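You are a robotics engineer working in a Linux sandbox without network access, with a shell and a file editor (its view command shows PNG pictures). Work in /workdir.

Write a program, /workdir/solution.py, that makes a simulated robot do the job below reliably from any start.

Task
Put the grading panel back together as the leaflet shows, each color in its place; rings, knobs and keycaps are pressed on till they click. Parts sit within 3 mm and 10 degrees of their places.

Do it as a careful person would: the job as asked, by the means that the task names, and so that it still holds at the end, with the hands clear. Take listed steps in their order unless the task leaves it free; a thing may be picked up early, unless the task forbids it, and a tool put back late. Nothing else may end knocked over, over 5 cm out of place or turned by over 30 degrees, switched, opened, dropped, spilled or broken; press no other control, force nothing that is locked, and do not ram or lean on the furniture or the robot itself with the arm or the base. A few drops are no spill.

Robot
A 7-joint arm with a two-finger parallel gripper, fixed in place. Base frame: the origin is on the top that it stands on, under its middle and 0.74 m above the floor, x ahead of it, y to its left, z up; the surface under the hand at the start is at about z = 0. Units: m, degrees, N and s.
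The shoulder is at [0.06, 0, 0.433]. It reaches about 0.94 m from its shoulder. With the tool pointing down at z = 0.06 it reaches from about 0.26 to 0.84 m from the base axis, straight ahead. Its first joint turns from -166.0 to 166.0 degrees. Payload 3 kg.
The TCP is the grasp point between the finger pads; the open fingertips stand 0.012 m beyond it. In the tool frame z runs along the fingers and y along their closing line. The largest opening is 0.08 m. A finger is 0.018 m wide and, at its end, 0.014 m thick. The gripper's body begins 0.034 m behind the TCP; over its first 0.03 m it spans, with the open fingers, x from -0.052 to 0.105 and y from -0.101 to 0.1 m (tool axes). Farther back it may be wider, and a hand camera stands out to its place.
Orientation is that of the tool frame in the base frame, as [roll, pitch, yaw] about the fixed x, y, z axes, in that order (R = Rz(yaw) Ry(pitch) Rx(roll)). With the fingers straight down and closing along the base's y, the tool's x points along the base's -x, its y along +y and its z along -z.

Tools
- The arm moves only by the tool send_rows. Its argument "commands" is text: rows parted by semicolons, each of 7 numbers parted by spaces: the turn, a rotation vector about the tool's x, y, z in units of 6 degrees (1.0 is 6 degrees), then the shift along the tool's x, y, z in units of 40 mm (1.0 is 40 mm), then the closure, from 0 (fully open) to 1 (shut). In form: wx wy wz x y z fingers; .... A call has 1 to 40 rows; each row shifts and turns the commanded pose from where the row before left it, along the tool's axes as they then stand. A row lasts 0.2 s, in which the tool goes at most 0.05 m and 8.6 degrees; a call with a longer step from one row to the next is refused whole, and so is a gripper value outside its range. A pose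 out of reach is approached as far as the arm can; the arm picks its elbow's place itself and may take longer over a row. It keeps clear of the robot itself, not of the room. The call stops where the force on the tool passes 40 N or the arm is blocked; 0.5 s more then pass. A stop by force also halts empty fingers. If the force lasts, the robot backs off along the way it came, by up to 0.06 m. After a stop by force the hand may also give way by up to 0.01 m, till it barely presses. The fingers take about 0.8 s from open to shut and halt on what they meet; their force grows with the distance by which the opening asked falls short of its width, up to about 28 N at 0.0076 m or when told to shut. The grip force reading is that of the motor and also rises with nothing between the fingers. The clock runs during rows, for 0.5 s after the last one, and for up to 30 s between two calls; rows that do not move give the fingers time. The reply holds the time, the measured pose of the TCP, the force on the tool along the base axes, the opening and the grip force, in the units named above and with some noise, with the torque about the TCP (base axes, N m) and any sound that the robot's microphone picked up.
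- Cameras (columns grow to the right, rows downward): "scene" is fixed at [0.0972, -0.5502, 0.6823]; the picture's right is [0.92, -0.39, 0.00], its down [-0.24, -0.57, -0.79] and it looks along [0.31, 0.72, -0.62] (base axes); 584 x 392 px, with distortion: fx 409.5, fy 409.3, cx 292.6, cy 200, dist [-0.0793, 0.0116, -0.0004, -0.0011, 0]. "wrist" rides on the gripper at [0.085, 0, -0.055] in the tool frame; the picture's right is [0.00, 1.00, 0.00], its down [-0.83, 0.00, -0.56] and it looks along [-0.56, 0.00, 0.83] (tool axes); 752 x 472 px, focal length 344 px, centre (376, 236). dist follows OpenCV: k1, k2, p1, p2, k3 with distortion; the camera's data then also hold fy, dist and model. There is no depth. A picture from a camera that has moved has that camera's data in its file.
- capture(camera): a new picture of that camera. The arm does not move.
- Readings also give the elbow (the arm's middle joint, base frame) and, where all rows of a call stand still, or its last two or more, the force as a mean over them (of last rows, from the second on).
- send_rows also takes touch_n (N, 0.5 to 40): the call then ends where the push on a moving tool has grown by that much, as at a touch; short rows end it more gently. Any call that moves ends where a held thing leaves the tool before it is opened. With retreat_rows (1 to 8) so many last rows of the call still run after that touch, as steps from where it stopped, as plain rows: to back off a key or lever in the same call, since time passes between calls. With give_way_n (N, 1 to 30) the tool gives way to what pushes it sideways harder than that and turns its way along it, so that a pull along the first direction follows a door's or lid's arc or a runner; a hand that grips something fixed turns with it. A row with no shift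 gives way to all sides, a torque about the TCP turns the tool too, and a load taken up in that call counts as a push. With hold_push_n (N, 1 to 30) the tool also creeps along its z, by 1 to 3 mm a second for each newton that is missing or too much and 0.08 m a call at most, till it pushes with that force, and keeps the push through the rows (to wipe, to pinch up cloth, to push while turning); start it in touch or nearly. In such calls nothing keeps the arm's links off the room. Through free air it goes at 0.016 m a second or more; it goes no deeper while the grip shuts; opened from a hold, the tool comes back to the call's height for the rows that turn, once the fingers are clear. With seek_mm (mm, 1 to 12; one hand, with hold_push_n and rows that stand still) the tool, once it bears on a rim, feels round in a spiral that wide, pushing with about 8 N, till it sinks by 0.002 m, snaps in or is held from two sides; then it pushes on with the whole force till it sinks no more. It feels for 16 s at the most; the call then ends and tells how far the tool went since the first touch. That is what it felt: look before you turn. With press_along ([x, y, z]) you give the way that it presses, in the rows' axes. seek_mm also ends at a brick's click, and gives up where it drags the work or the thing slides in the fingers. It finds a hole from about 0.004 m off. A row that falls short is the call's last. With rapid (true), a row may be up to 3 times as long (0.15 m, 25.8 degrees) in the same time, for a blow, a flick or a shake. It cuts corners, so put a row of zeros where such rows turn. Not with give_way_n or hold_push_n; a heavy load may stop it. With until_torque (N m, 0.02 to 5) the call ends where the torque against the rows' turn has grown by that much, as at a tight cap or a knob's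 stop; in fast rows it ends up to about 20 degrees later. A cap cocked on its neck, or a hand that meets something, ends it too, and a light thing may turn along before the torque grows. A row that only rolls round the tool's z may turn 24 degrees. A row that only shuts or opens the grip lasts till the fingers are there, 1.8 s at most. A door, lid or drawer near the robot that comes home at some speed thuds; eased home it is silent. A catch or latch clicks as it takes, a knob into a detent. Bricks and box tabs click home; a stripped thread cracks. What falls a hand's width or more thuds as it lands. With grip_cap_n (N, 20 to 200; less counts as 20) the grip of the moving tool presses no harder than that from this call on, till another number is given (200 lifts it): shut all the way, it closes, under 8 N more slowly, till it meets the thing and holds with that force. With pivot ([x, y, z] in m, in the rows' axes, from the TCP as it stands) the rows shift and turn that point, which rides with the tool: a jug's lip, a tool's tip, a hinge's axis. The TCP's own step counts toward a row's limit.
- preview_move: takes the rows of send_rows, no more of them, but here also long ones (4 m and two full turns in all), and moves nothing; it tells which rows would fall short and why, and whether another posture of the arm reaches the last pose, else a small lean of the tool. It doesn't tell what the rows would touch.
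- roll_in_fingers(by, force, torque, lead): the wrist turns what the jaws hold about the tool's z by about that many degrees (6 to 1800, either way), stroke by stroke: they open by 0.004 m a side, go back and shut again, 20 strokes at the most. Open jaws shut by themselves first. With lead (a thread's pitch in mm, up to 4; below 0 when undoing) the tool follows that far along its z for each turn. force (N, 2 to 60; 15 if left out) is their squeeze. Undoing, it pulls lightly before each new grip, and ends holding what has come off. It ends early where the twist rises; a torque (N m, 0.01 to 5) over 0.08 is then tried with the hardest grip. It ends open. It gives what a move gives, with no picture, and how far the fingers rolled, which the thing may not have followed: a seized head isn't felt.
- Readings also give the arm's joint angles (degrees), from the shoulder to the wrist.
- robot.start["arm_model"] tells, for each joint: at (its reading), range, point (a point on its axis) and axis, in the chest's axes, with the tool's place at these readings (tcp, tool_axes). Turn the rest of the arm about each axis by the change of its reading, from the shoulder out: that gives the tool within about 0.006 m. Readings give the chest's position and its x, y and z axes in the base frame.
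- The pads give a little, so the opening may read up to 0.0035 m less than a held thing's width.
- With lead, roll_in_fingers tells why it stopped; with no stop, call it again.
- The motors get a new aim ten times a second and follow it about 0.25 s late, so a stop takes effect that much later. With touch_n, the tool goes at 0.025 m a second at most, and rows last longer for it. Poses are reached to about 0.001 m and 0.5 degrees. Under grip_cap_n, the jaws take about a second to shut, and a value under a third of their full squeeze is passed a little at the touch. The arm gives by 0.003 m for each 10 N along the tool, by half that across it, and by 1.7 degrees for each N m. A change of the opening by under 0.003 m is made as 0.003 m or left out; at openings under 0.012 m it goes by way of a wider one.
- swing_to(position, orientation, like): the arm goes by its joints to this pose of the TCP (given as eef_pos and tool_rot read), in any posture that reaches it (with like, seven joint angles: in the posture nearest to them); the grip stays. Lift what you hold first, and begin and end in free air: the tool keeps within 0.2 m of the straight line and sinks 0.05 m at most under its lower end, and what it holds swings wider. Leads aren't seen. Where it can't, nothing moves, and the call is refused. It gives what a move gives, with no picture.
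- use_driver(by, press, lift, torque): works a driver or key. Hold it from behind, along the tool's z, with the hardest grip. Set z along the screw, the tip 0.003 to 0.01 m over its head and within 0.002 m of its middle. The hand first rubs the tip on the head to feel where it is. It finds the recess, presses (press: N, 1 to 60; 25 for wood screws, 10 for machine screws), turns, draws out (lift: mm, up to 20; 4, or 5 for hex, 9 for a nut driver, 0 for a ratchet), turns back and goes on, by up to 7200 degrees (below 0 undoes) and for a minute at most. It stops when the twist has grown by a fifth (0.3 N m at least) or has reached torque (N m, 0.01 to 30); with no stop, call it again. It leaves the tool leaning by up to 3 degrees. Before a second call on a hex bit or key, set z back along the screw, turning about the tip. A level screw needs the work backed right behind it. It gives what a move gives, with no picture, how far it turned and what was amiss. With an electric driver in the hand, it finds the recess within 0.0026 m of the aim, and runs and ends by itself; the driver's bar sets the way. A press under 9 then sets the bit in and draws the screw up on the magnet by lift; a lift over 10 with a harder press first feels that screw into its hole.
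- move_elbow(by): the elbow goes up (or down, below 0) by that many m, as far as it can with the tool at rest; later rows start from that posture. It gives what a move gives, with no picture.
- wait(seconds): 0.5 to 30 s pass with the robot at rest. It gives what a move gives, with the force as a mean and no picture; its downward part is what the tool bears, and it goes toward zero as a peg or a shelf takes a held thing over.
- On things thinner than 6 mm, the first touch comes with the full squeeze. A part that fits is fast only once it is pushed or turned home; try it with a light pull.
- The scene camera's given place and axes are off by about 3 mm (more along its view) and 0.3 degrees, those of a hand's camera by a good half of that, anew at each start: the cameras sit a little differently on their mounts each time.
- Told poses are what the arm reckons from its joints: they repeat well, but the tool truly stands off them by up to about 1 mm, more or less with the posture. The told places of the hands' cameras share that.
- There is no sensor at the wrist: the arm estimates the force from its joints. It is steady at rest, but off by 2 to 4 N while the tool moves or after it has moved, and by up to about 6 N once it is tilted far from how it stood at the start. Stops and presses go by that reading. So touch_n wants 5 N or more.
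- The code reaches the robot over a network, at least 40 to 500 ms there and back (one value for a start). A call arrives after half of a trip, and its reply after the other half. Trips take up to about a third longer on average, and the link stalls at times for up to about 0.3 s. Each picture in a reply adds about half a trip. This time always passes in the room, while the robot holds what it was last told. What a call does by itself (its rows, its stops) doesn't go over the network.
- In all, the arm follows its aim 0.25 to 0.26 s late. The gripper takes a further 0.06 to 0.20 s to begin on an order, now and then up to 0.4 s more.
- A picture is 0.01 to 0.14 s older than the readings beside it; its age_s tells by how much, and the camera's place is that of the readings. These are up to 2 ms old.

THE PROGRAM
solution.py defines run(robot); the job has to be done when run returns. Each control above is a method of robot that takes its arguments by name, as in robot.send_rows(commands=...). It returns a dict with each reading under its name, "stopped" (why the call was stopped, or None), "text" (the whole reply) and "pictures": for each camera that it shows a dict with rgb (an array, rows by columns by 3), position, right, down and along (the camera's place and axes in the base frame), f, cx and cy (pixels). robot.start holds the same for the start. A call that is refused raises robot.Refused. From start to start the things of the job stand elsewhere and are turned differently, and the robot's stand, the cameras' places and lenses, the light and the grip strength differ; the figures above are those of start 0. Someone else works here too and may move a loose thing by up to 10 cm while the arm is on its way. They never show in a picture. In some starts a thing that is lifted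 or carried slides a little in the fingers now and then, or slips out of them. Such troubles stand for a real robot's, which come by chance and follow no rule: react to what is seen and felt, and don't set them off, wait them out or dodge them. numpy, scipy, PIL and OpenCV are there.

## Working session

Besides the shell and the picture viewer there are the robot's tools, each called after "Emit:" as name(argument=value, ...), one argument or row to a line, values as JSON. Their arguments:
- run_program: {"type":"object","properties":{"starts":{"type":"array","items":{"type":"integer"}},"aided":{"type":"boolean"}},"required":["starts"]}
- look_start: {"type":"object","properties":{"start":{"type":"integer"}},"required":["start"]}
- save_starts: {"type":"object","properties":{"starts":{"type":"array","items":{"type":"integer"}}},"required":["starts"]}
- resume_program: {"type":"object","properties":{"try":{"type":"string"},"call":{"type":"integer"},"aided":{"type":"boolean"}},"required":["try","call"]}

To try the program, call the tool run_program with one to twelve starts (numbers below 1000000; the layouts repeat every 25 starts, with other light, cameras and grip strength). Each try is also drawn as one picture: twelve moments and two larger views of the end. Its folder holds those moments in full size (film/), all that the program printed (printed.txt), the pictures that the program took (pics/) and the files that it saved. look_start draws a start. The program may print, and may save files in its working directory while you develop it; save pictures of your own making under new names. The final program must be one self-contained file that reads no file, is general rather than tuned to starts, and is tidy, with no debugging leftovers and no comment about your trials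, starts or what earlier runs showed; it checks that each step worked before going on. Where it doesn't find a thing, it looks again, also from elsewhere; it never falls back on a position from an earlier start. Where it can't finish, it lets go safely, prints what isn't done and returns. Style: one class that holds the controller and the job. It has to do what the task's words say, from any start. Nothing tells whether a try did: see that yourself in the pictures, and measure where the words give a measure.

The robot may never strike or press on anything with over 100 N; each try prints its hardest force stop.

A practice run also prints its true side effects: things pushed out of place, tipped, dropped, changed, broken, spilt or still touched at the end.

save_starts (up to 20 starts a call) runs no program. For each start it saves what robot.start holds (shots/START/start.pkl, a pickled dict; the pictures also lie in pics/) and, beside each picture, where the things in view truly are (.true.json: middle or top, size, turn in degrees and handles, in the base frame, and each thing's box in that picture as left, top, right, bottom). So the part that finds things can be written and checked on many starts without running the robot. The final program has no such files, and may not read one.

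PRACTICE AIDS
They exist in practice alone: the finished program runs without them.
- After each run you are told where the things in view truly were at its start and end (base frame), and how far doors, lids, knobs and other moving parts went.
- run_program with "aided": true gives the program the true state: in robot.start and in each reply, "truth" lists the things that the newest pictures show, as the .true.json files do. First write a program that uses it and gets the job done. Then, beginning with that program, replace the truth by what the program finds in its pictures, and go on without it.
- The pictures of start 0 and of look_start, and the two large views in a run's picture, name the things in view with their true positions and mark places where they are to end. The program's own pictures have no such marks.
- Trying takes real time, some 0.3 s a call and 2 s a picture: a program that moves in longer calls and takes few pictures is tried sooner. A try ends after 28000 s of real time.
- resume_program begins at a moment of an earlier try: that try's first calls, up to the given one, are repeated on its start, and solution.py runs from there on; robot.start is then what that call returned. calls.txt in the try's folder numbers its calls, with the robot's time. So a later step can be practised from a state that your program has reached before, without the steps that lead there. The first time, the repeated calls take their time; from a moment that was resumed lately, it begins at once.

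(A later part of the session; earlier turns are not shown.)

```bash
cd /workdir; cat src/f_job.py; cat dev/x_log.py dev/build.py dev/off.py dev/show.py
```

```text
    # ---------------------------------------------------------------- handling a part

    def carried(self, view):
        """The held part as it should stand in a picture."""
        return Record(kind=self.held.kind, colour=self.held.colour, axes=view.tool_axes @ self.held.axes,
                      centre=view.tool + view.tool_axes @ self.held.centre)

    def holding_pose(self, target, yaw):
        """The pose at which the held part stands where the target does."""
        pose = self.grip_pose(target, yaw, self.held.lean)
        return tool_pose(target.centre - pose.axes @ self.held.centre, pose.yaw, pose.lean)

    def pick_up(self, part, grip):
        """Looks at a part from just above and from between the fingers, then takes it."""
        kind = KINDS[part.kind]
        self.last_place = part.centre
        self.closure = 1 - (kind.width + 2 * FINGER_GAP) / FULL_OPENING
        self.travel(backed(grip, 0.06))
        above = self.look()
        self.note(above)
        if part.seen_from is not above.origin:
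            self.forget(part)
            raise RuntimeError("the part is no longer where it was seen")
        grip = self.grip_pose(part, grip.yaw, grip.lean)
        if self.clearance(part, grip) < 0:
            raise RuntimeError("something stands in the hand's way")
        self.move(backed(grip, 0.035), grip, touch_n=10)
        if np.linalg.norm(self.aim.position - grip.position) > 0.004:
            raise RuntimeError("the hand met something on its way to the part")
        freedoms = [(0.001 * unit(part.centre - above.origin), NONE, 4),
                    ((0.001, 0, 0), NONE, 0.5), ((0, 0.001, 0), NONE, 0.5)]
        fit = self.fit_part(self.look(), part, freedoms, (8, 5, 3, 2, 2))
        if fit.quality < 0.35:
            self.forget(part)
            raise RuntimeError("the part is not between the fingers")
        grip = self.grip_pose(fit, grip.yaw, grip.lean)
        if np.linalg.norm(self.measured().position - grip.position) > 0.0015:
            self.move(grip, touch_n=10)
        self.set_opening(0.0)
        if not -0.0035 < self.state["opening"] - kind.width < 0.002:
            raise RuntimeError("the fingers did not close on the part as they should")
        now = self.measured()
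        self.held = Record(kind=part.kind, colour=part.colour, lean=grip.lean,
                           centre=now.axes.T @ (fit.centre - now.position) * (1, 0, 1),
                           axes=grip.axes.T @ turn(UP, grip.yaw))
        self.held_lightness = part.lightness
        self.forget(part)
        self.free_spots.append(fit)
        self.go(shifted(grip, 0.012 * UP), backed(grip, 0.06))

    def forget(self, part):
        self.parts = [other for other in self.parts if other is not part]

    def check_grip(self, view):
        """Measures where the held part sits in the fingers."""
        x, y, z = view.tool_axes.T
        freedoms = [(0.001 * x, NONE, 2), (0.001 * z, NONE, 2), (0.001 * y, NONE, 0.3), (NONE, y, 2)]
        return self.fit_part(view, self.carried(view), freedoms, (8, 5, 3, 2, 2))

    def let_go(self):
        """Opens the fingers and backs the hand away."""
        width = KINDS[self.held.kind].width if self.held else self.state["opening"]
        self.held = None
        self.set_opening(width + 2 * FINGER_GAP)
        self.move(backed(self.aim, 0.055))

    def spot_grips(self, part, leans):
        """Poses for standing a part where an earlier one stood, in easy reach."""
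        spots = [spot for spot in self.free_spots if (spot.kind == "ball") == (part.kind == "ball")
                 and 0.23 < polar(spot.centre)[0] < 0.72 and self.on_table(spot.centre)
                 and not any(self.overlap(spot, other) for other in self.sure_parts())]
        poses = []
        for spot in sorted(spots, key=lambda spot: np.linalg.norm(spot.centre - part.centre))[:4]:
            rise = (KINDS[part.kind].height - KINDS[spot.kind].height) / 2
            target = Record(kind=part.kind, colour=part.colour, centre=spot.centre + rise * UP,
                            axes=turn(UP, polar(spot.centre)[1]))
            for pose in self.grips(target, leans):
                pose.target = target
                poses.append(pose)
        return sorted(poses, key=lambda pose: pose.cost)

    def set_down(self):
        """Stands the held part on a free spot, to be taken anew."""
        part = Record(kind=self.held.kind, colour=self.held.colour, centre=self.aim.position)
        place = next(filter(self.reachable, self.spot_grips(part, [self.held.lean])), None)
        if place is None:
            raise RuntimeError("there is no free spot for the part")
        target = place.target
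        pose = self.holding_pose(target, place.yaw)
        self.travel(backed(pose, 0.06))
        self.go(shifted(pose, 0.02 * UP))
        self.move(shifted(pose, -0.006 * UP), stride=0.003, touch_n=5)
        self.let_go()
        self.last_place = target.centre
        target.range, target.seen_from = np.inf, None
        target.sightings = [Record(origin=NONE, trust=1.0, lightness=self.held_lightness)] * 2
        self.parts.append(target)

    def press(self, force, **options):
        """Pushes straight down with a force for two seconds."""
        down = [float(value) for value in self.aim.axes.T @ -UP]
        self.send(self.still(10), hold_push_n=force, press_along=down, **options)
        self.aim = self.measured()

    def put_on(self, seat, place):
        """Sets the held part on its seat and presses it till it clicks."""
        kind = KINDS[seat.kind]
        self.travel(backed(shifted(place, 0.02 * UP), 0.035))
        view = self.look()
        if not self.track_panel(view):
            raise RuntimeError("the panel is not where it was")
        self.check_grip(view)
        home = self.holding_pose(self.seated_part(seat), place.yaw)
        above = shifted(home, (kind.entry + 0.004) * UP)
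        self.go(above)
        self.settle(above)
        self.clicked = False
        if seat.kind == "ball":
            self.move(shifted(home, 0.007 * UP), stride=0.003, touch_n=6)
        else:
            self.move(shifted(home, -0.003 * UP), stride=0.003, touch_n=6)
            for force in (20, 27):
                if not self.clicked:
                    self.press(force)
        self.let_go()
        seat.done = self.clicked or seat.kind == "ball"

    # ---------------------------------------------------------------- the job

    def fetch(self, seat):
        """Picks up a part for a seat, if it can with a lean of the hand that suits the seat."""
        self.survey([seat], self.panel if self.last_place is None else self.last_place)
        parts = self.sure_parts(seat)
        if not parts:
            raise RuntimeError("the part was not found")
        part = min(parts, key=lambda part: abs(polar(part.centre)[0] - 0.45))
        picks = self.grips(part)
        pick = (self.pair(picks, self.seat_grips(seat))
                or self.pair(picks, self.spot_grips(part, {pick.lean for pick in picks})))
        if pick is None:
            raise RuntimeError("no grip on the part is in reach")
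        self.pick_up(part, pick)

    def seat_grips(self, seat):
        """The poses for holding a part on its seat; steep leans only if nothing else reaches it."""
        places = self.grips(self.seated_part(seat))
        gentle = [place for place in places if abs(place.lean) <= 25]
        return gentle if any(map(self.reachable, gentle)) else places

    def fill(self, seat):
        """Brings a part to a seat, starting over where something goes amiss."""
        for _ in range(6):
            try:
                if not self.held:
                    self.fetch(seat)
                places = [place for place in self.seat_grips(seat) if place.lean == self.held.lean]
                place = next(filter(self.reachable, places), None)
                if place:
                    self.put_on(seat, place)
                else:
                    self.set_down()
            except RuntimeError as trouble:
                print(f"{seat.colour} {seat.kind}: {trouble}")
                self.recover()
            if seat.done:
                return

    def recover(self):
        """Gets the hand clear after something went amiss."""
        if self.held and self.state["opening"] < 0.6 * KINDS[self.held.kind].width:
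            self.held = None
            self.last_place = self.aim.position
        if self.aim.position[2] < 0.06:
            if self.held:
                self.move(backed(shifted(self.aim, 0.02 * UP), 0.035))
            else:
                self.let_go()

    def run(self):
        if not self.search_panel(self.make_view(self.robot.start["pictures"]["wrist"])):
            self.find_panel(self.aim.position)
        self.calibrate()
        self.survey(self.seats, self.panel)
        for step in self.steps:
            for seat in sorted(step, key=lambda seat: polar(self.seated_part(seat).centre)[0]
                               * (seat.kind != "ball")):
                self.fill(seat)
        self.travel(self.panel_lookout(180, 0.19))
        self.look()
        for seat in self.seats:
            if not seat.done:
                print(f"Not done: a {seat.colour} {seat.kind} is not on its seat.")


def run(robot):
    PanelJob(robot).run()
import json as _json, time as _time, pickle as _pickle, traceback as _tb
_log=open('log.txt','w')
def _L(*a): print(*a,file=_log); _log.flush()
def _r(x,n=1): return [round(float(v),n) for v in np.ravel(x)]
_KNOWN=('stopped','text','t','eef_pos','tool_rot','wrist_force','wrist_torque','opening','grip_force','joint angles','elbow',"joints allow a turn about the tool's z of",'chest position','chest axes','truth','pictures','mean force')
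class _Proxy:
    def __init__(s,r): s.r=r; s.start=r.start; s.Refused=r.Refused; s.n=0; s.truth=None; s.pics=0
    def __getattr__(s,name):
        def call(**k):
            s.n+=1
            try: r=getattr(s.r,name)(**k)
            except s.Refused as e: _L(s.n,name,'REFUSED',e); raise
            o={a:(b if not isinstance(b,list) else _r(b,2)) for a,b in k.items() if a!='commands'}
            if name=='capture':
                s.truth=r.get('truth'); _L(s.n,'capture')
            elif name=='preview_move': _L(s.n,'preview',len(k['commands'].split(';')),'ok' if 'fall short' not in r['text'] else r['text'][:260].replace('\n',' '))
            else: _L(s.n,name,len(k.get('commands','').split(';')),o,'t',r['t'],_r(np.array(r['eef_pos'])*1e3),r['tool_rot'],'F',r['wrist_force'],'op',r['opening'],r['grip_force'],'J',[int(j) for j in r['joint angles']],(r['stopped'] or '')[:110],{a:b for a,b in r.items() if a not in _KNOWN} or '')
            return r
        return call
def _wrap(name,before=None,after=None):
    f=getattr(PanelJob,name)
    def g(self,*a,**k):
        if before: before(self,*a,**k)
        r=f(self,*a,**k)
        if after: after(self,r,*a,**k)
        return r
    setattr(PanelJob,name,g)
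def _P(p): return 'pose %s yaw %.0f twist %.0f lean %.0f'%(_r(p.position*1e3),p.yaw,p.twist,p.lean)
def _near(J,c):
    T=J.robot.truth or []
    if isinstance(T,dict): T=T.get('things',[])
    T=[t for t in T if np.linalg.norm(np.array(t['centre'])-c)<.025]
    return [(t['name'],t['centre'],t['yaw'],t['tilt']) for t in T]
_wrap('fill',lambda J,s:_L('=== FILL',s.kind,s.colour,s.uv,_r(J.seated_part(s).centre*1e3)))
_wrap('pick_up',lambda J,p,g:_L('-- pick',p.kind,p.colour,_r(p.centre*1e3),_P(g)),lambda J,r,p,g:_L('   held',_r(J.held.centre*1e3,2),'hover',_r(p.centre*1e3),'q %.2f'%p.quality,'close',_r(J.free_spots[-1].centre*1e3),'q %.2f'%J.free_spots[-1].quality))
_wrap('put_on',lambda J,s,g,*a:_L('-- put',_P(g)),lambda J,r,s,g,*a:_L('   done',s.done))
_wrap('set_down',lambda J:_L('-- set_down'))
_wrap('recover',lambda J:_L('!! recover',_tb.format_exc().strip().splitlines()[-1]))
_wrap('track_panel',None,lambda J,r,*a,**k:_L('   panel',r,None if J.panel is None else _r(J.panel*[1e3,1e3,1e3,1],2)))
_wrap('note',None,lambda J,r,v:_L('   note',len(J.parts),'sure',len(J.sure_parts()),'missing',[(s.colour,s.kind) for s in J.missing([s for s in J.seats if not s.done])][:5]))
_wrap('calibrate',None,lambda J,r:_L('   mount',_r(J.mount_error,2)))
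_states=[]
def _after_look(J,v):
    J.robot.pics+=1
    _states.append(dict(call=J.robot.n,state={a:b for a,b in J.state.items() if a not in('pictures','text','truth')},panel=J.panel,err=J.mount_error,held=J.held and dict(vars(J.held)),done=[s.done for s in J.seats],parts=[dict(vars(p)) for p in J.parts],truth=J.robot.truth))
_wrap('look',None,_after_look)
_fp=PanelJob.check_grip
def _cg(J,v):
    c=J.carried(v); x,y,z=v.tool_axes.T
    f=J.fit_part(v,c,[(0.001*x,NONE,2),(0.001*z,NONE,2),(0.001*y,NONE,0.3),(NONE,y,2)],(8,5,3,2,2))
    _L('   inhand d',_r(v.tool_axes.T@(f.centre-c.centre)*1e3,2),'rot',_r(v.tool_axes.T@Rotation.from_matrix(f.axes@c.axes.T).as_rotvec(degrees=True)),'q %.2f'%f.quality,'at',_r(c.centre*1e3),_near(J,c.centre))
    return _fp(J,v)
PanelJob.check_grip=_cg
_run=run
def run(robot):
    t=_time.time(); p=_Proxy(robot)
    try: _run(p)
    finally:
        _pickle.dump(_states,open('states.pkl','wb')); print('calls',p.n,'pics',p.pics,'real %.0f s'%(_time.time()-t))
import sys,glob
src=''.join(open(f).read() for f in sorted(glob.glob('/workdir/src/?_*.py')))
for extra in sys.argv[1:]: src+='\n'+open(extra).read()
compile(src,'s','exec')
open('/workdir/solution.py','w').write(src)
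print(len(src.splitlines()),'lines')
import sys,json,pickle,glob,time
import numpy as np,cv2
sys.path.insert(0,'/workdir/dev')
import os
if os.path.exists('/workdir/src/b_init.py'):
    src=''.join(open(f).read() for f in sorted(glob.glob('/workdir/src/?_*.py')))
else:
    src=open('/workdir/src/a_head.py').read()+'''class PanelJob:
    def __init__(self,robot):
        self.state=robot.start; self.panel=None; self.held=None; self.mount_error=np.zeros(6)
        self.seats=[Record(kind=k,colour=c,uv=uv,done=False) for st in LEAFLET for k,c,uv in st]
        p=robot.start['pictures']['wrist']; R=Rotation.from_euler('xyz',robot.start['tool_rot'],degrees=True).as_matrix()
        self.mount_axes=R.T@Rotation.from_matrix(np.stack([p[k] for k in ('right','down','along')],1)).as_matrix(); self.mount_place=R.T@(p['position']-robot.start['eef_pos'])
'''+open('/workdir/src/c_see.py').read()
open('/tmp/sol_off.py','w').write(src)
exec(compile(src,'/tmp/sol_off.py','exec'))
from lay import *
def job(i): return PanelJob(Record(start=pickle.load(open(f'/workdir/shots/{i}/start.pkl','rb')),Refused=ValueError))
def loadpic(f):
    p=json.load(open(f[:-4]+'.json')); p['rgb']=cv2.imread(f)[...,::-1].copy(); p['position']=np.array(p['position']); return p
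TR=[('keycap','purple'),('knob','white'),('keycap','yellow'),('keycap','teal'),('knob','white'),('keycap','orange'),('knob','red'),('keycap','purple'),('knob','green'),('keycap','yellow'),('knob','blue'),('keycap','orange'),('knob','white'),('keycap','teal')]
def truth(i):
    t=layout(i%25); o,a=room(i%25); g=[x for x in t if x['name']=='green knob']
    if g: d=np.array(g[0]['centre'][:2])-o; a=np.degrees(np.arctan2(d[1],d[0]))+90
    out=[(k,c,q) for (k,c),q in zip(TR,tray@R2(a).T+o)]
    for x in t:
        if x['name']=='trackball ring': out.append(('ring','silver',np.array(x['centre'][:2])))
        elif 'trackball' in x['name']: out.append(('ball',x['name'].split()[0],np.array(x['centre'][:2])))
    return out
def draw(J,view,parts,s=1):
    im=cv2.resize(view.rgb,None,fx=s,fy=s,interpolation=cv2.INTER_CUBIC)
    for p in parts:
        for q in project(view,J.outline(view,p)[0]): cv2.circle(im,tuple(np.round((q+.5)*s-.5).astype(int)),0,(0,255,0),-1)
        q=project(view,p.centre)*s; cv2.putText(im,'%s %.2f'%((p.colour or '?')[:2],getattr(p,'quality',0)),(int(q[0])+8,int(q[1])-8),0,.4,(255,255,0),1)
    return im
def judge(J,view,i,parts,tol=.012):
    T=truth(i); used=set(); good=[];bad=[];miss=[]
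    for p in parts:
        m=[k for k,t in enumerate(T) if t[0]==p.kind and np.linalg.norm(t[2]-p.centre[:2])<tol]
        if m: used.add(m[0]); good.append((p,T[m[0]]))
        else: bad.append(p)
    for k,t in enumerate(T):
        px=project(view,np.r_[t[2],.012]+rim(KINDS[t[0]].width/2+.003,0))
        if k not in used and sample(view.free,px[None]).min()>.99: miss.append(t)
    return good,bad,miss
import sys,pickle,cv2,numpy as np
out=sys.argv[1]; sc=float(sys.argv[2]); cols=int(sys.argv[3]); ims=[]
for f in sys.argv[4:]:
    if f.endswith('.pkl'):
        r=pickle.load(open(f,'rb')); im=list(r['pictures'].values())[0]['rgb'][...,::-1]
    else: im=cv2.imread(f)
    im=cv2.resize(im,(int(752*sc),int(472*sc)),interpolation=cv2.INTER_CUBIC if sc>1 else cv2.INTER_AREA)
    cv2.putText(im,f.split('/')[-1][:-4],(3,15),0,0.5,(0,255,255),1)
    ims.append(im)
while len(ims)%cols: ims.append(np.zeros_like(ims[0]))
cv2.imwrite(out,np.vstack([np.hstack(ims[i:i+cols]) for i in range(0,len(ims),cols)]))
```

View /workdir/start0/pics/000_scene.png

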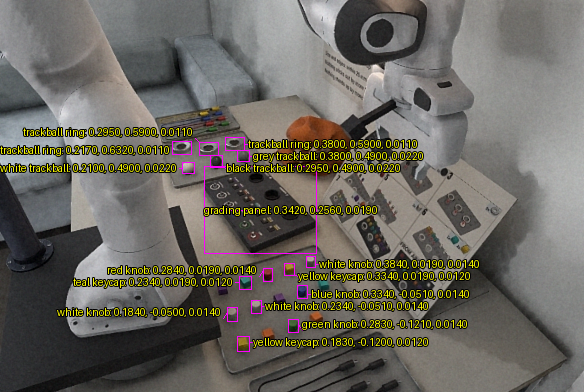

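```bash
cd /workdir; python3 dev/build.py dev/x_log.py; nproc; free -g
```

```text
1169 lines
2
               total        used        free      shared  buff/cache   available
Mem:               3           0           3           0           0           3
Swap:              0           0           0
```

Emit:
run_program(
  starts=[0],
  aided=true,
)

```text
start 0: the program ran to its end; ended at 662 s after 424 calls; force stops 0; side effects: none; picture: runs/010_start0/film.png
truly, at the start (base frame, m): grading panel middle [0.342, 0.256, 0.019], turned 98.0 degrees; black trackball middle [0.295, 0.49, 0.022], turned 90.0 degrees; grey trackball middle [0.38, 0.49, 0.022], turned 90.0 degrees; white trackball middle [0.21, 0.49, 0.022], turned 90.0 degrees; trackball ring middle [0.217, 0.632, 0.011], turned -107.0 degrees; trackball ring middle [0.295, 0.59, 0.011], turned 90.0 degrees; trackball ring middle [0.38, 0.59, 0.011], turned 90.0 degrees; red knob middle [0.284, 0.019, 0.014], turned 90.0 degrees; green knob middle [0.283, -0.121, 0.014], turned 90.0 degrees; blue knob middle [0.334, -0.051, 0.014], turned 90.0 degrees; white knob middle [0.184, -0.05, 0.014], turned 90.0 degrees; white knob middle [0.234, -0.051, 0.014], turned 90.0 degrees; white knob middle [0.384, 0.019, 0.014], turned 90.0 degrees; yellow keycap middle [0.183, -0.12, 0.012], turned -99.0 degrees; yellow keycap middle [0.334, 0.019, 0.012], turned -90.0 degrees; teal keycap middle [0.234, 0.019, 0.012], turned -81.0 degrees
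truly, at the end (base frame, m): grading panel middle [0.34, 0.257, 0.019], turned 98.0 degrees; black trackball middle [0.398, 0.172, 0.029], turned 60.0 degrees; grey trackball middle [0.385, 0.263, 0.029], turned 77.0 degrees; white trackball middle [0.373, 0.354, 0.029], turned 58.0 degrees; trackball ring middle [0.385, 0.263, 0.033], turned -137.0 degrees; trackball ring middle [0.398, 0.172, 0.033], turned 90.0 degrees; trackball ring middle [0.372, 0.354, 0.033], turned 75.0 degrees; red knob middle [0.288, 0.133, 0.038], turned 119.0 degrees; green knob middle [0.282, 0.179, 0.038], turned 179.0 degrees; blue knob middle [0.275, 0.224, 0.038], turned 164.0 degrees; white knob middle [0.256, 0.361, 0.038], turned 149.0 degrees; white knob middle [0.263, 0.316, 0.038], turned 179.0 degrees; white knob middle [0.269, 0.27, 0.038], turned 149.0 degrees; yellow keycap middle [0.33, 0.172, 0.037], turned 7.0 degrees; yellow keycap middle [0.335, 0.139, 0.037], turned 8.0 degrees; teal keycap middle [0.321, 0.237, 0.037], turned 8.0 degrees
purple keycap: no grip on the part is in reach
purple keycap: no grip on the part is in reach
purple keycap: no grip on the part is in reach
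purple keycap: no grip on the part is in reach
purple keycap: no grip on the part is in reach
purple keycap: no grip on the part is in reach
Not done: a purple keycap is not on its seat.
calls 424 pics 75 real 569 s
```

View /workdir/runs/010_start0/film.png

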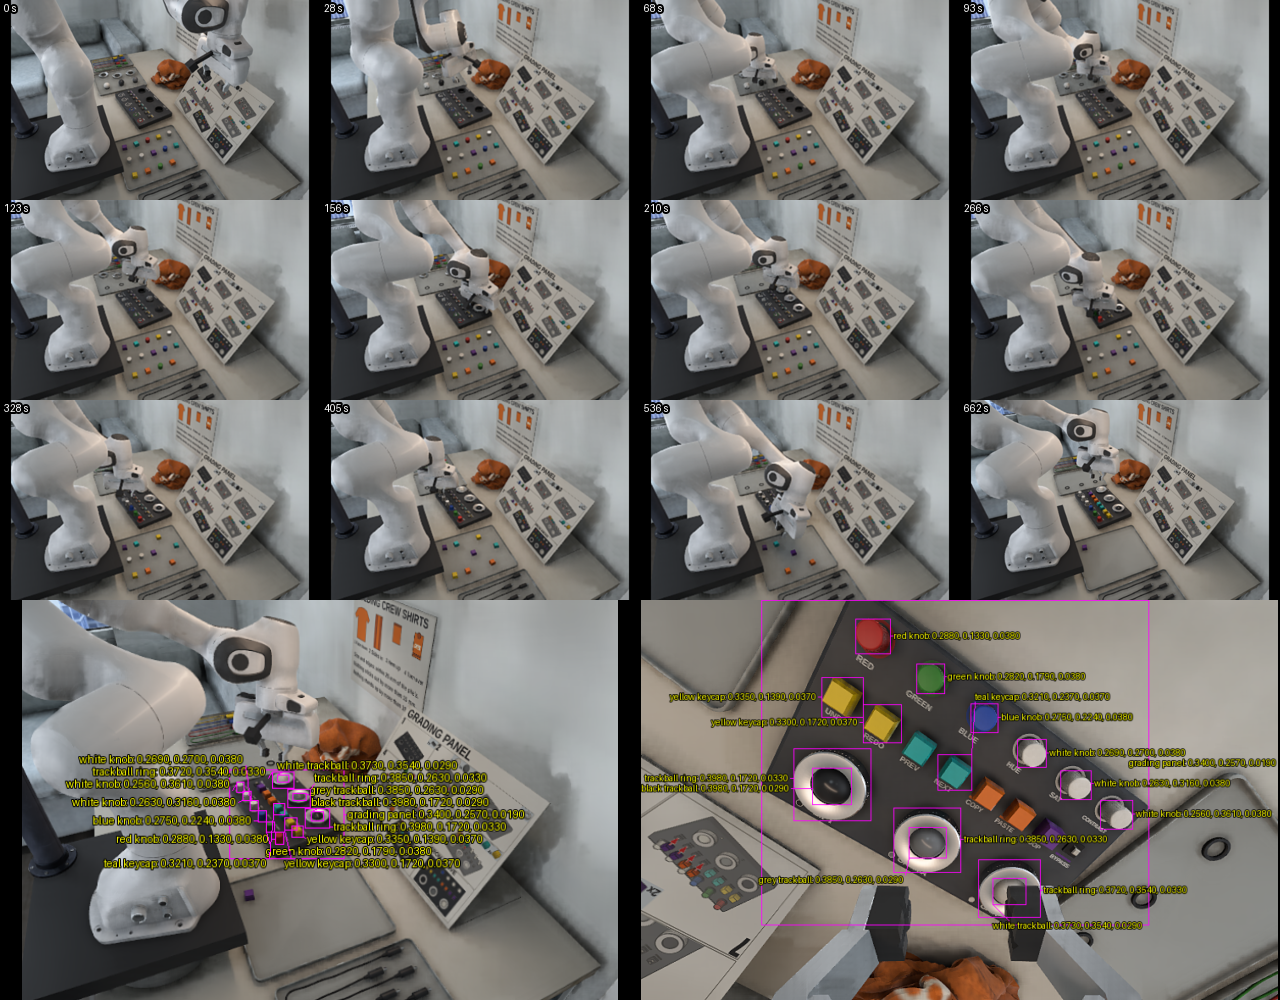

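```bash
cd /workdir; ls runs/010_start0; grep -v -E "^[0-9]+ (preview|capture)" runs/010_start0/log.txt | cut -c1-230 | head -120
```

```text
calls.txt
film
film.png
log.txt
pics
printed.txt
solution.py
states.pkl
   panel False None
   panel False None
   panel False None
   panel False None
1 send_rows 6 {} t 3.3 [459.0, -186.1, 329.6] [-179.9, -7.2, 155.0] F [2.5, -0.7, 3.0] op 0.08 0.1 J [2, -7, -27, 140, -4, 52, 3]  
   panel False None
   panel False None
   panel False None
   panel False None
3 send_rows 9 {} t 7.9 [499.8, 0.3, 330.0] [-179.9, -7.2, -180.0] F [-0.3, -1.7, 0.0] op 0.08 0.1 J [14, -6, -14, 140, -2, 52, 1]  
   panel False None
   panel False None
   panel False None
   panel False None
5 send_rows 9 {} t 12.3 [397.7, -90.2, 330.2] [-180.0, -38.5, 165.0] F [2.3, 1.7, 0.0] op 0.08 0.1 J [6, -1, -21, 134, 0, 85, 0]  
   panel True [342.38, 254.24, 1.78, 98.15]
8 send_rows 15 {} t 18.1 [326.5, 266.3, 190.1] [-179.9, -12.0, 141.9] F [3.0, 0.4, 2.2] op 0.08 0.0 J [30, 4, 14, 157, 29, 22, 55]  
   panel True [340.52, 254.75, 2.46, 98.17]
11 send_rows 13 {} t 22.5 [326.7, 241.4, 190.0] [180.0, -11.8, -137.7] F [0.5, 1.3, 0.9] op 0.08 0.1 J [27, 4, 13, 155, -2, 32, 1]  
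   panel True [340.88, 255.31, 2.41, 98.15]
14 send_rows 13 {} t 27.0 [351.3, 238.5, 190.9] [179.9, -12.1, -57.7] F [0.1, -0.5, 0.0] op 0.08 0.1 J [25, 4, 13, 157, -33, 23, -51]  
   panel True [340.33, 256.37, 2.29, 98.15]
17 send_rows 13 {} t 31.5 [358.8, 264.5, 190.3] [179.9, -11.9, 22.4] F [1.1, 1.4, 0.3] op 0.08 0.1 J [17, 7, 15, 157, -54, 5, -116]  
   panel True [339.94, 255.65, 2.4, 98.14]
   note 6 sure 0 missing [('black', 'ball'), ('grey', 'ball'), ('white', 'ball'), ('silver', 'ring'), ('silver', 'ring')]
   note 8 sure 0 missing [('black', 'ball'), ('grey', 'ball'), ('white', 'ball'), ('silver', 'ring'), ('silver', 'ring')]
   note 9 sure 0 missing [('black', 'ball'), ('grey', 'ball'), ('white', 'ball'), ('silver', 'ring'), ('silver', 'ring')]
   note 12 sure 3 missing [('grey', 'ball'), ('white', 'ball'), ('silver', 'ring'), ('silver', 'ring'), ('silver', 'ring')]
   mount [0.77, -0.9, 2.07, 0.1, -0.08, 0.11]
19 send_rows 29 {} t 40.3 [307.4, 247.4, 330.2] [179.8, -38.4, -134.8] F [0.9, 1.2, -0.1] op 0.08 0.1 J [-31, -6, 76, 135, 4, 85, -5]  
   note 16 sure 11 missing [('grey', 'ball'), ('white', 'ball'), ('silver', 'ring'), ('silver', 'ring'), ('silver', 'ring')]
21 send_rows 9 {} t 43.9 [342.9, 337.3, 330.7] [179.9, -6.9, -130.1] F [0.2, -0.4, 0.0] op 0.08 0.0 J [-19, -18, 69, 140, 20, 55, -15]  
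   note 20 sure 12 missing [('grey', 'ball'), ('silver', 'ring'), ('silver', 'ring'), ('silver', 'ring'), ('white', 'knob')]
23 send_rows 9 {} t 47.4 [398.0, 90.4, 330.3] [-179.8, -38.3, -165.2] F [0.1, 3.6, -0.3] op 0.08 0.0 J [-43, -3, 58, 135, 1, 85, -1]  
   note 20 sure 17 missing [('silver', 'ring'), ('silver', 'ring'), ('silver', 'ring')]
25 send_rows 9 {} t 51.1 [458.8, 185.5, 331.3] [180.0, -7.3, -155.1] F [-0.3, -0.5, -0.1] op 0.08 0.0 J [-36, -13, 60, 140, 13, 54, -10]  
   note 24 sure 18 missing [('silver', 'ring'), ('silver', 'ring'), ('silver', 'ring')]
27 send_rows 9 {} t 54.7 [149.9, 337.5, 330.5] [-179.7, -38.3, -105.1] F [2.2, 0.8, 0.2] op 0.08 0.1 J [-11, -20, 84, 134, 13, 87, -15]  
   note 25 sure 18 missing [('silver', 'ring'), ('silver', 'ring'), ('silver', 'ring')]
29 send_rows 9 {} t 58.2 [173.8, 424.8, 330.6] [-180.0, -7.3, -105.0] F [0.5, -1.0, -0.4] op 0.08 0.2 J [0, -23, 74, 139, 26, 58, -20]  
   note 25 sure 20 missing []
=== FILL ball black (-0.092, -0.047) [399.8, 170.9, 28.9]
-- pick ball black [293.3, 489.0, 21.0] pose [293.3, 489.0, 28.5] yaw 240 twist 176 lean 0
33 send_rows 11 {} t 63.5 [293.3, 489.2, 89.7] [179.9, 0.2, -119.8] F [2.7, 0.7, 1.2] op 0.048 0.0 J [-72, -48, 141, 120, 59, 32, -34]  
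   note 25 sure 20 missing []
35 send_rows 3 {'touch_n': 10} t 68.0 [293.8, 489.1, 29.3] [179.9, 0.2, -119.8] F [0.6, -0.5, 1.8] op 0.048 0.0 J [-76, -56, 147, 114, 65, 29, -38]  
37 send_rows 2 {'touch_n': 10} t 69.8 [294.4, 490.1, 29.5] [179.9, 0.2, -119.8] F [1.0, -1.2, 1.9] op 0.048 0.0 J [-76, -56, 147, 114, 64, 29, -38]  
38 send_rows 1 {} t 71.2 [294.4, 490.1, 29.5] [179.9, 0.2, -119.8] F [0.8, -1.2, 2.0] op 0.0326 28.4 J [-76, -56, 147, 114, 64, 29, -38]  
39 send_rows 4 {} t 72.9 [294.2, 489.9, 89.2] [179.9, 0.2, -119.8] F [0.6, 1.9, -0.3] op 0.0326 28.5 J [-72, -48, 141, 120, 58, 32, -34]  
   held [-0.28, -0.0, 8.62] hover [294.0, 490.1, 21.0] q 0.78 close [294.6, 490.4, 20.9] q 0.93
-- put pose [399.8, 170.9, 36.4] yaw 210 twist 183 lean 0
41 send_rows 10 {} t 76.4 [399.8, 170.1, 92.1] [-179.9, 0.1, -149.9] F [1.4, 2.3, 1.4] op 0.0326 28.5 J [-93, -39, 136, 146, 83, 25, -62]  
   panel True [340.72, 255.68, 0.12, 98.07]
   inhand d [-0.1, -0.21, -0.59] rot [-0.0, -0.0, -0.0] q 0.66 at [399.5, 170.8, 83.4] [('black trackball', [0.4, 0.171, 0.085], 60.0, 1)]
43 send_rows 2 {} t 78.2 [399.5, 170.6, 60.6] [-179.9, 0.2, -149.9] F [-0.2, 0.6, 2.6] op 0.0326 27.5 J [-96, -44, 141, 142, 90, 26, -67]  
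44 send_rows 2 {} t 79.4 [399.7, 171.4, 59.6] [-179.9, 0.2, -149.9] F [-0.6, 0.0, 2.3] op 0.0326 28.1 J [-96, -45, 141, 142, 90, 26, -67]  
45 send_rows 6 {'touch_n': 6} t 81.4 [400.4, 171.3, 45.3] [-179.9, 0.1, -149.9] F [1.2, 1.5, 3.1] op 0.0326 27.8 J [-98, -47, 142, 140, 93, 26, -69]  
46 send_rows 1 {} t 83.2 [400.3, 171.2, 45.1] [179.7, -0.1, -149.9] F [2.0, 1.8, 2.0] op 0.0476 0.0 J [-98, -47, 142, 140, 92, 26, -68]  
47 send_rows 3 {} t 84.7 [400.2, 171.2, 99.4] [179.7, -0.1, -149.9] F [2.8, 2.3, -0.6] op 0.0476 0.1 J [-93, -37, 135, 146, 80, 26, -60]  
   done True
=== FILL ball grey (0.0, -0.047) [387.3, 262.3, 29.1]
-- pick ball grey [378.7, 489.2, 21.0] pose [378.7, 489.2, 28.5] yaw 240 twist 183 lean 0
50 send_rows 10 {} t 88.7 [379.1, 489.8, 88.5] [-179.9, 0.0, -120.1] F [1.5, 0.2, 1.2] op 0.0476 0.0 J [-81, -53, 139, 111, 57, 38, -38]  
   note 24 sure 19 missing []
52 send_rows 3 {'touch_n': 10} t 93.1 [379.0, 490.4, 28.8] [-179.9, 0.0, -120.1] F [1.4, 1.0, 0.8] op 0.0476 0.1 J [-85, -60, 145, 106, 61, 34, -40]  
54 send_rows 1 {} t 94.8 [379.1, 490.4, 29.0] [-179.9, 0.1, -120.1] F [1.9, 1.2, 0.7] op 0.0326 28.0 J [-85, -60, 145, 106, 61, 34, -40]  
55 send_rows 4 {} t 96.5 [379.4, 490.5, 88.5] [-179.9, 0.0, -120.1] F [3.2, 0.3, 0.2] op 0.0326 27.9 J [-81, -53, 139, 111, 57, 38, -38]  
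   held [0.45, 0.0, 8.05] hover [378.5, 490.2, 21.0] q 0.81 close [378.8, 490.1, 21.0] q 0.86
-- put pose [387.3, 262.3, 36.6] yaw 225 twist 186 lean 0
57 send_rows 10 {} t 100.0 [387.3, 262.4, 91.9] [179.8, -0.1, -135.1] F [1.6, 0.8, 0.5] op 0.0326 28.2 J [-88, -39, 139, 140, 74, 25, -59]  
   panel True [340.39, 255.96, -0.15, 98.03]
   inhand d [-0.69, -0.16, -0.21] rot [0.0, -0.0, 0.0] q 0.49 at [386.5, 262.6, 83.5] [('grey trackball', [0.387, 0.263, 0.085], 75.0, 2)]
59 send_rows 2 {} t 101.8 [387.5, 263.0, 59.3] [179.8, 0.0, -135.0] F [2.4, -0.1, -0.5] op 0.0326 27.7 J [-91, -44, 144, 137, 81, 25, -63]  
60 send_rows 6 {'touch_n': 6} t 103.8 [387.4, 263.2, 44.3] [179.8, 0.0, -135.1] F [2.7, 1.4, 2.4] op 0.0326 28.0 J [-90, -48, 143, 135, 85, 26, -65]  
61 send_rows 1 {} t 105.0 [387.4, 263.2, 44.3] [179.8, 0.0, -135.1] F [2.8, 1.3, 2.8] op 0.0476 0.1 J [-90, -48, 143, 135, 85, 26, -65]  
62 send_rows 3 {} t 106.5 [387.5, 262.8, 98.8] [179.8, 0.0, -135.1] F [2.2, 1.0, 0.2] op 0.0476 0.0 J [-83, -40, 135, 141, 75, 28, -59]  
   done True
=== FILL ball white (0.092, -0.047) [374.1, 353.6, 28.9]
-- pick ball white [208.9, 490.6, 21.0] pose [208.9, 490.6, 28.5] yaw 255 twist 182 lean 0
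65 send_rows 10 {} t 110.6 [209.3, 491.1, 89.1] [179.9, 0.1, -105.3] F [1.1, 0.3, 0.6] op 0.0476 0.2 J [-62, -45, 142, 125, 60, 29, -43]  
   note 23 sure 18 missing []
67 send_rows 3 {'touch_n': 10} t 115.1 [208.8, 490.7, 29.4] [179.9, 0.2, -105.3] F [-0.1, 1.4, 2.2] op 0.0476 0.1 J [-66, -54, 147, 119, 69, 28, -48]  
69 send_rows 1 {} t 117.5 [208.9, 490.6, 29.5] [179.9, 0.2, -105.3] F [0.1, 1.1, 2.3] op 0.0326 27.4 J [-66, -54, 147, 119, 69, 28, -48]  
70 send_rows 4 {} t 119.1 [209.3, 490.4, 89.2] [179.8, -0.2, -105.2] F [1.4, 1.6, -2.1] op 0.0326 28.2 J [-60, -46, 140, 125, 62, 31, -44]  
   held [0.66, 0.0, 7.96] hover [208.7, 490.4, 21.0] q 0.96 close [208.7, 490.0, 21.5] q 0.83
-- put pose [374.1, 353.6, 36.4] yaw 225 twist 177 lean 0
72 send_rows 10 {} t 122.5 [374.8, 353.9, 91.5] [179.8, 0.0, -135.2] F [2.1, 1.6, 1.0] op 0.0326 27.6 J [-76, -47, 134, 131, 72, 33, -45]  
   panel True [340.16, 256.01, -0.13, 98.08]
   inhand d [0.05, -0.17, -0.34] rot [0.0, -0.0, -0.0] q 0.60 at [373.7, 354.0, 83.3] [('white trackball', [0.374, 0.354, 0.084], 60.0, 1)]
74 send_rows 2 {} t 124.3 [374.6, 354.2, 59.0] [179.8, 0.0, -135.2] F [0.7, 1.9, 0.9] op 0.0326 27.8 J [-80, -51, 139, 128, 76, 31, -48]  
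75 send_rows 6 {'touch_n': 6} t 126.4 [374.9, 354.5, 44.2] [179.8, 0.0, -135.1] F [0.9, 1.5, 1.1] op 0.0326 27.9 J [-81, -53, 140, 127, 78, 31, -49]  
76 send_rows 1 {} t 127.6 [374.9, 354.5, 44.2] [179.8, 0.0, -135.1] F [0.8, 1.7, 1.3] op 0.0476 0.1 J [-81, -53, 140, 127, 78, 31, -49]  
77 send_rows 3 {} t 129.1 [375.1, 355.0, 98.7] [179.8, 0.0, -135.1] F [1.2, 0.2, -0.2] op 0.0476 0.1 J [-75, -46, 133, 132, 71, 33, -44]  
   done True
=== FILL ring silver (-0.092, -0.047) [399.6, 171.5, 33.4]
-- pick ring silver [294.0, 590.9, 11.0] pose [294.0, 590.9, 21.0] yaw 210 twist 142 lean 0
80 send_rows 10 {} t 133.1 [295.0, 592.1, 82.0] [-179.9, -0.1, -150.0] F [2.9, 0.8, -0.2] op 0.0716 0.1 J [-69, -63, 134, 98, 61, 47, 4]  
   note 22 sure 17 missing []
82 send_rows 3 {'touch_n': 10} t 137.5 [293.6, 589.5, 20.4] [-180.0, -0.1, -150.0] F [2.3, 0.3, 2.4] op 0.0716 0.1 J [-73, -69, 139, 93, 63, 43, 3]  
84 send_rows 2 {'touch_n': 10} t 139.3 [293.4, 589.6, 21.5] [-180.0, -0.1, -150.0] F [2.4, 0.0, 1.2] op 0.0716 0.0 J [-73, -69, 139, 93, 63, 43, 3]  
85 send_rows 1 {} t 141.1 [293.4, 589.6, 21.3] [-180.0, -0.1, -150.0] F [2.3, 0.3, 1.3] op 0.0571 28.0 J [-73, -69, 139, 93, 63, 43, 3]  
86 send_rows 4 {} t 142.7 [292.9, 589.2, 81.9] [-180.0, -0.1, -150.0] F [3.0, 0.0, 1.0] op 0.0571 27.7 J [-69, -62, 134, 99, 61, 46, 4]  
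   held [0.23, 0.0, 9.19] hover [293.7, 590.2, 11.0] q 0.88 close [293.0, 589.7, 12.1] q 0.85
-- put pose [399.6, 171.5, 43.4] yaw 210 twist 183 lean 0
88 send_rows 14 {} t 146.9 [399.0, 171.0, 96.8] [179.9, 0.0, -150.3] F [-0.4, -0.1, -0.7] op 0.0571 27.7 J [-86, -43, 130, 146, 85, 31, -61]  
   panel True [340.65, 255.73, -0.1, 98.05]
   inhand d [-0.97, -0.09, 0.38] rot [-0.0, -0.7, 0.0] q 0.85 at [398.5, 171.4, 87.3] [('trackball ring', [0.4, 0.172, 0.087], 90.0, 0)]
90 send_rows 3 {} t 149.0 [400.2, 171.5, 51.7] [179.9, 0.0, -149.8] F [2.1, 2.7, 1.0] op 0.0571 28.0 J [-90, -50, 136, 141, 94, 32, -67]  
91 send_rows 5 {'touch_n': 6} t 150.7 [399.7, 171.2, 46.4] [179.9, -0.1, -149.8] F [1.5, 2.0, -1.5] op 0.0572 28.0 J [-91, -51, 136, 140, 95, 32, -68] stopped in row 4: the force on the tool changed by as much as was asked; the co
92 send_rows 10 {'hold_push_n': 20, 'press_along': [-0.0, -0.0, 1.0]} t 153.5 [399.8, 170.9, 43.0] [-180.0, 0.1, -149.8] F [-4.8, -1.1, 18.7] op 0.0572 27.6 J [-91, -52, 137, 140, 96, 32, -68]  {'heard': 'snap'}
93 send_rows 1 {} t 155.7 [399.8, 170.9, 43.0] [-180.0, 0.0, -149.8] F [1.1, 1.1, -0.3] op 0.0722 0.0 J [-91, -52, 137, 140, 96, 33, -68]  
94 send_rows 3 {} t 157.1 [400.0, 171.9, 91.0] [179.9, 0.0, -149.8] F [1.5, 0.1, 0.0] op 0.0722 0.1 J [-85, -45, 130, 145, 87, 32, -63]  
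   done True
=== FILL ring silver (0.0, -0.047) [387.2, 262.3, 33.4]
-- pick ring silver [215.8, 632.5, 11.0] pose [215.8, 632.5, 21.0] yaw 255 twist 179 lean 0
97 send_rows 14 {} t 161.9 [216.3, 632.2, 81.3] [179.9, 0.2, -105.0] F [0.2, 1.5, 0.5] op 0.0722 0.1 J [-66, -62, 138, 95, 55, 45, -30]  
   note 21 sure 16 missing []
99 send_rows 3 {'touch_n': 10} t 166.3 [215.7, 631.9, 21.0] [179.9, 0.2, -105.0] F [2.0, -0.2, 0.8] op 0.0722 0.1 J [-69, -69, 142, 90, 59, 42, -30]  
101 send_rows 1 {} t 168.6 [216.1, 632.0, 21.1] [179.9, 0.1, -105.1] F [2.6, -0.1, 0.9] op 0.0572 28.6 J [-69, -69, 142, 90, 58, 42, -30]  
102 send_rows 4 {} t 170.2 [216.5, 631.2, 81.5] [179.9, 0.0, -105.1] F [0.8, 1.3, -0.8] op 0.0572 28.4 J [-66, -62, 137, 95, 56, 45, -30]  
```

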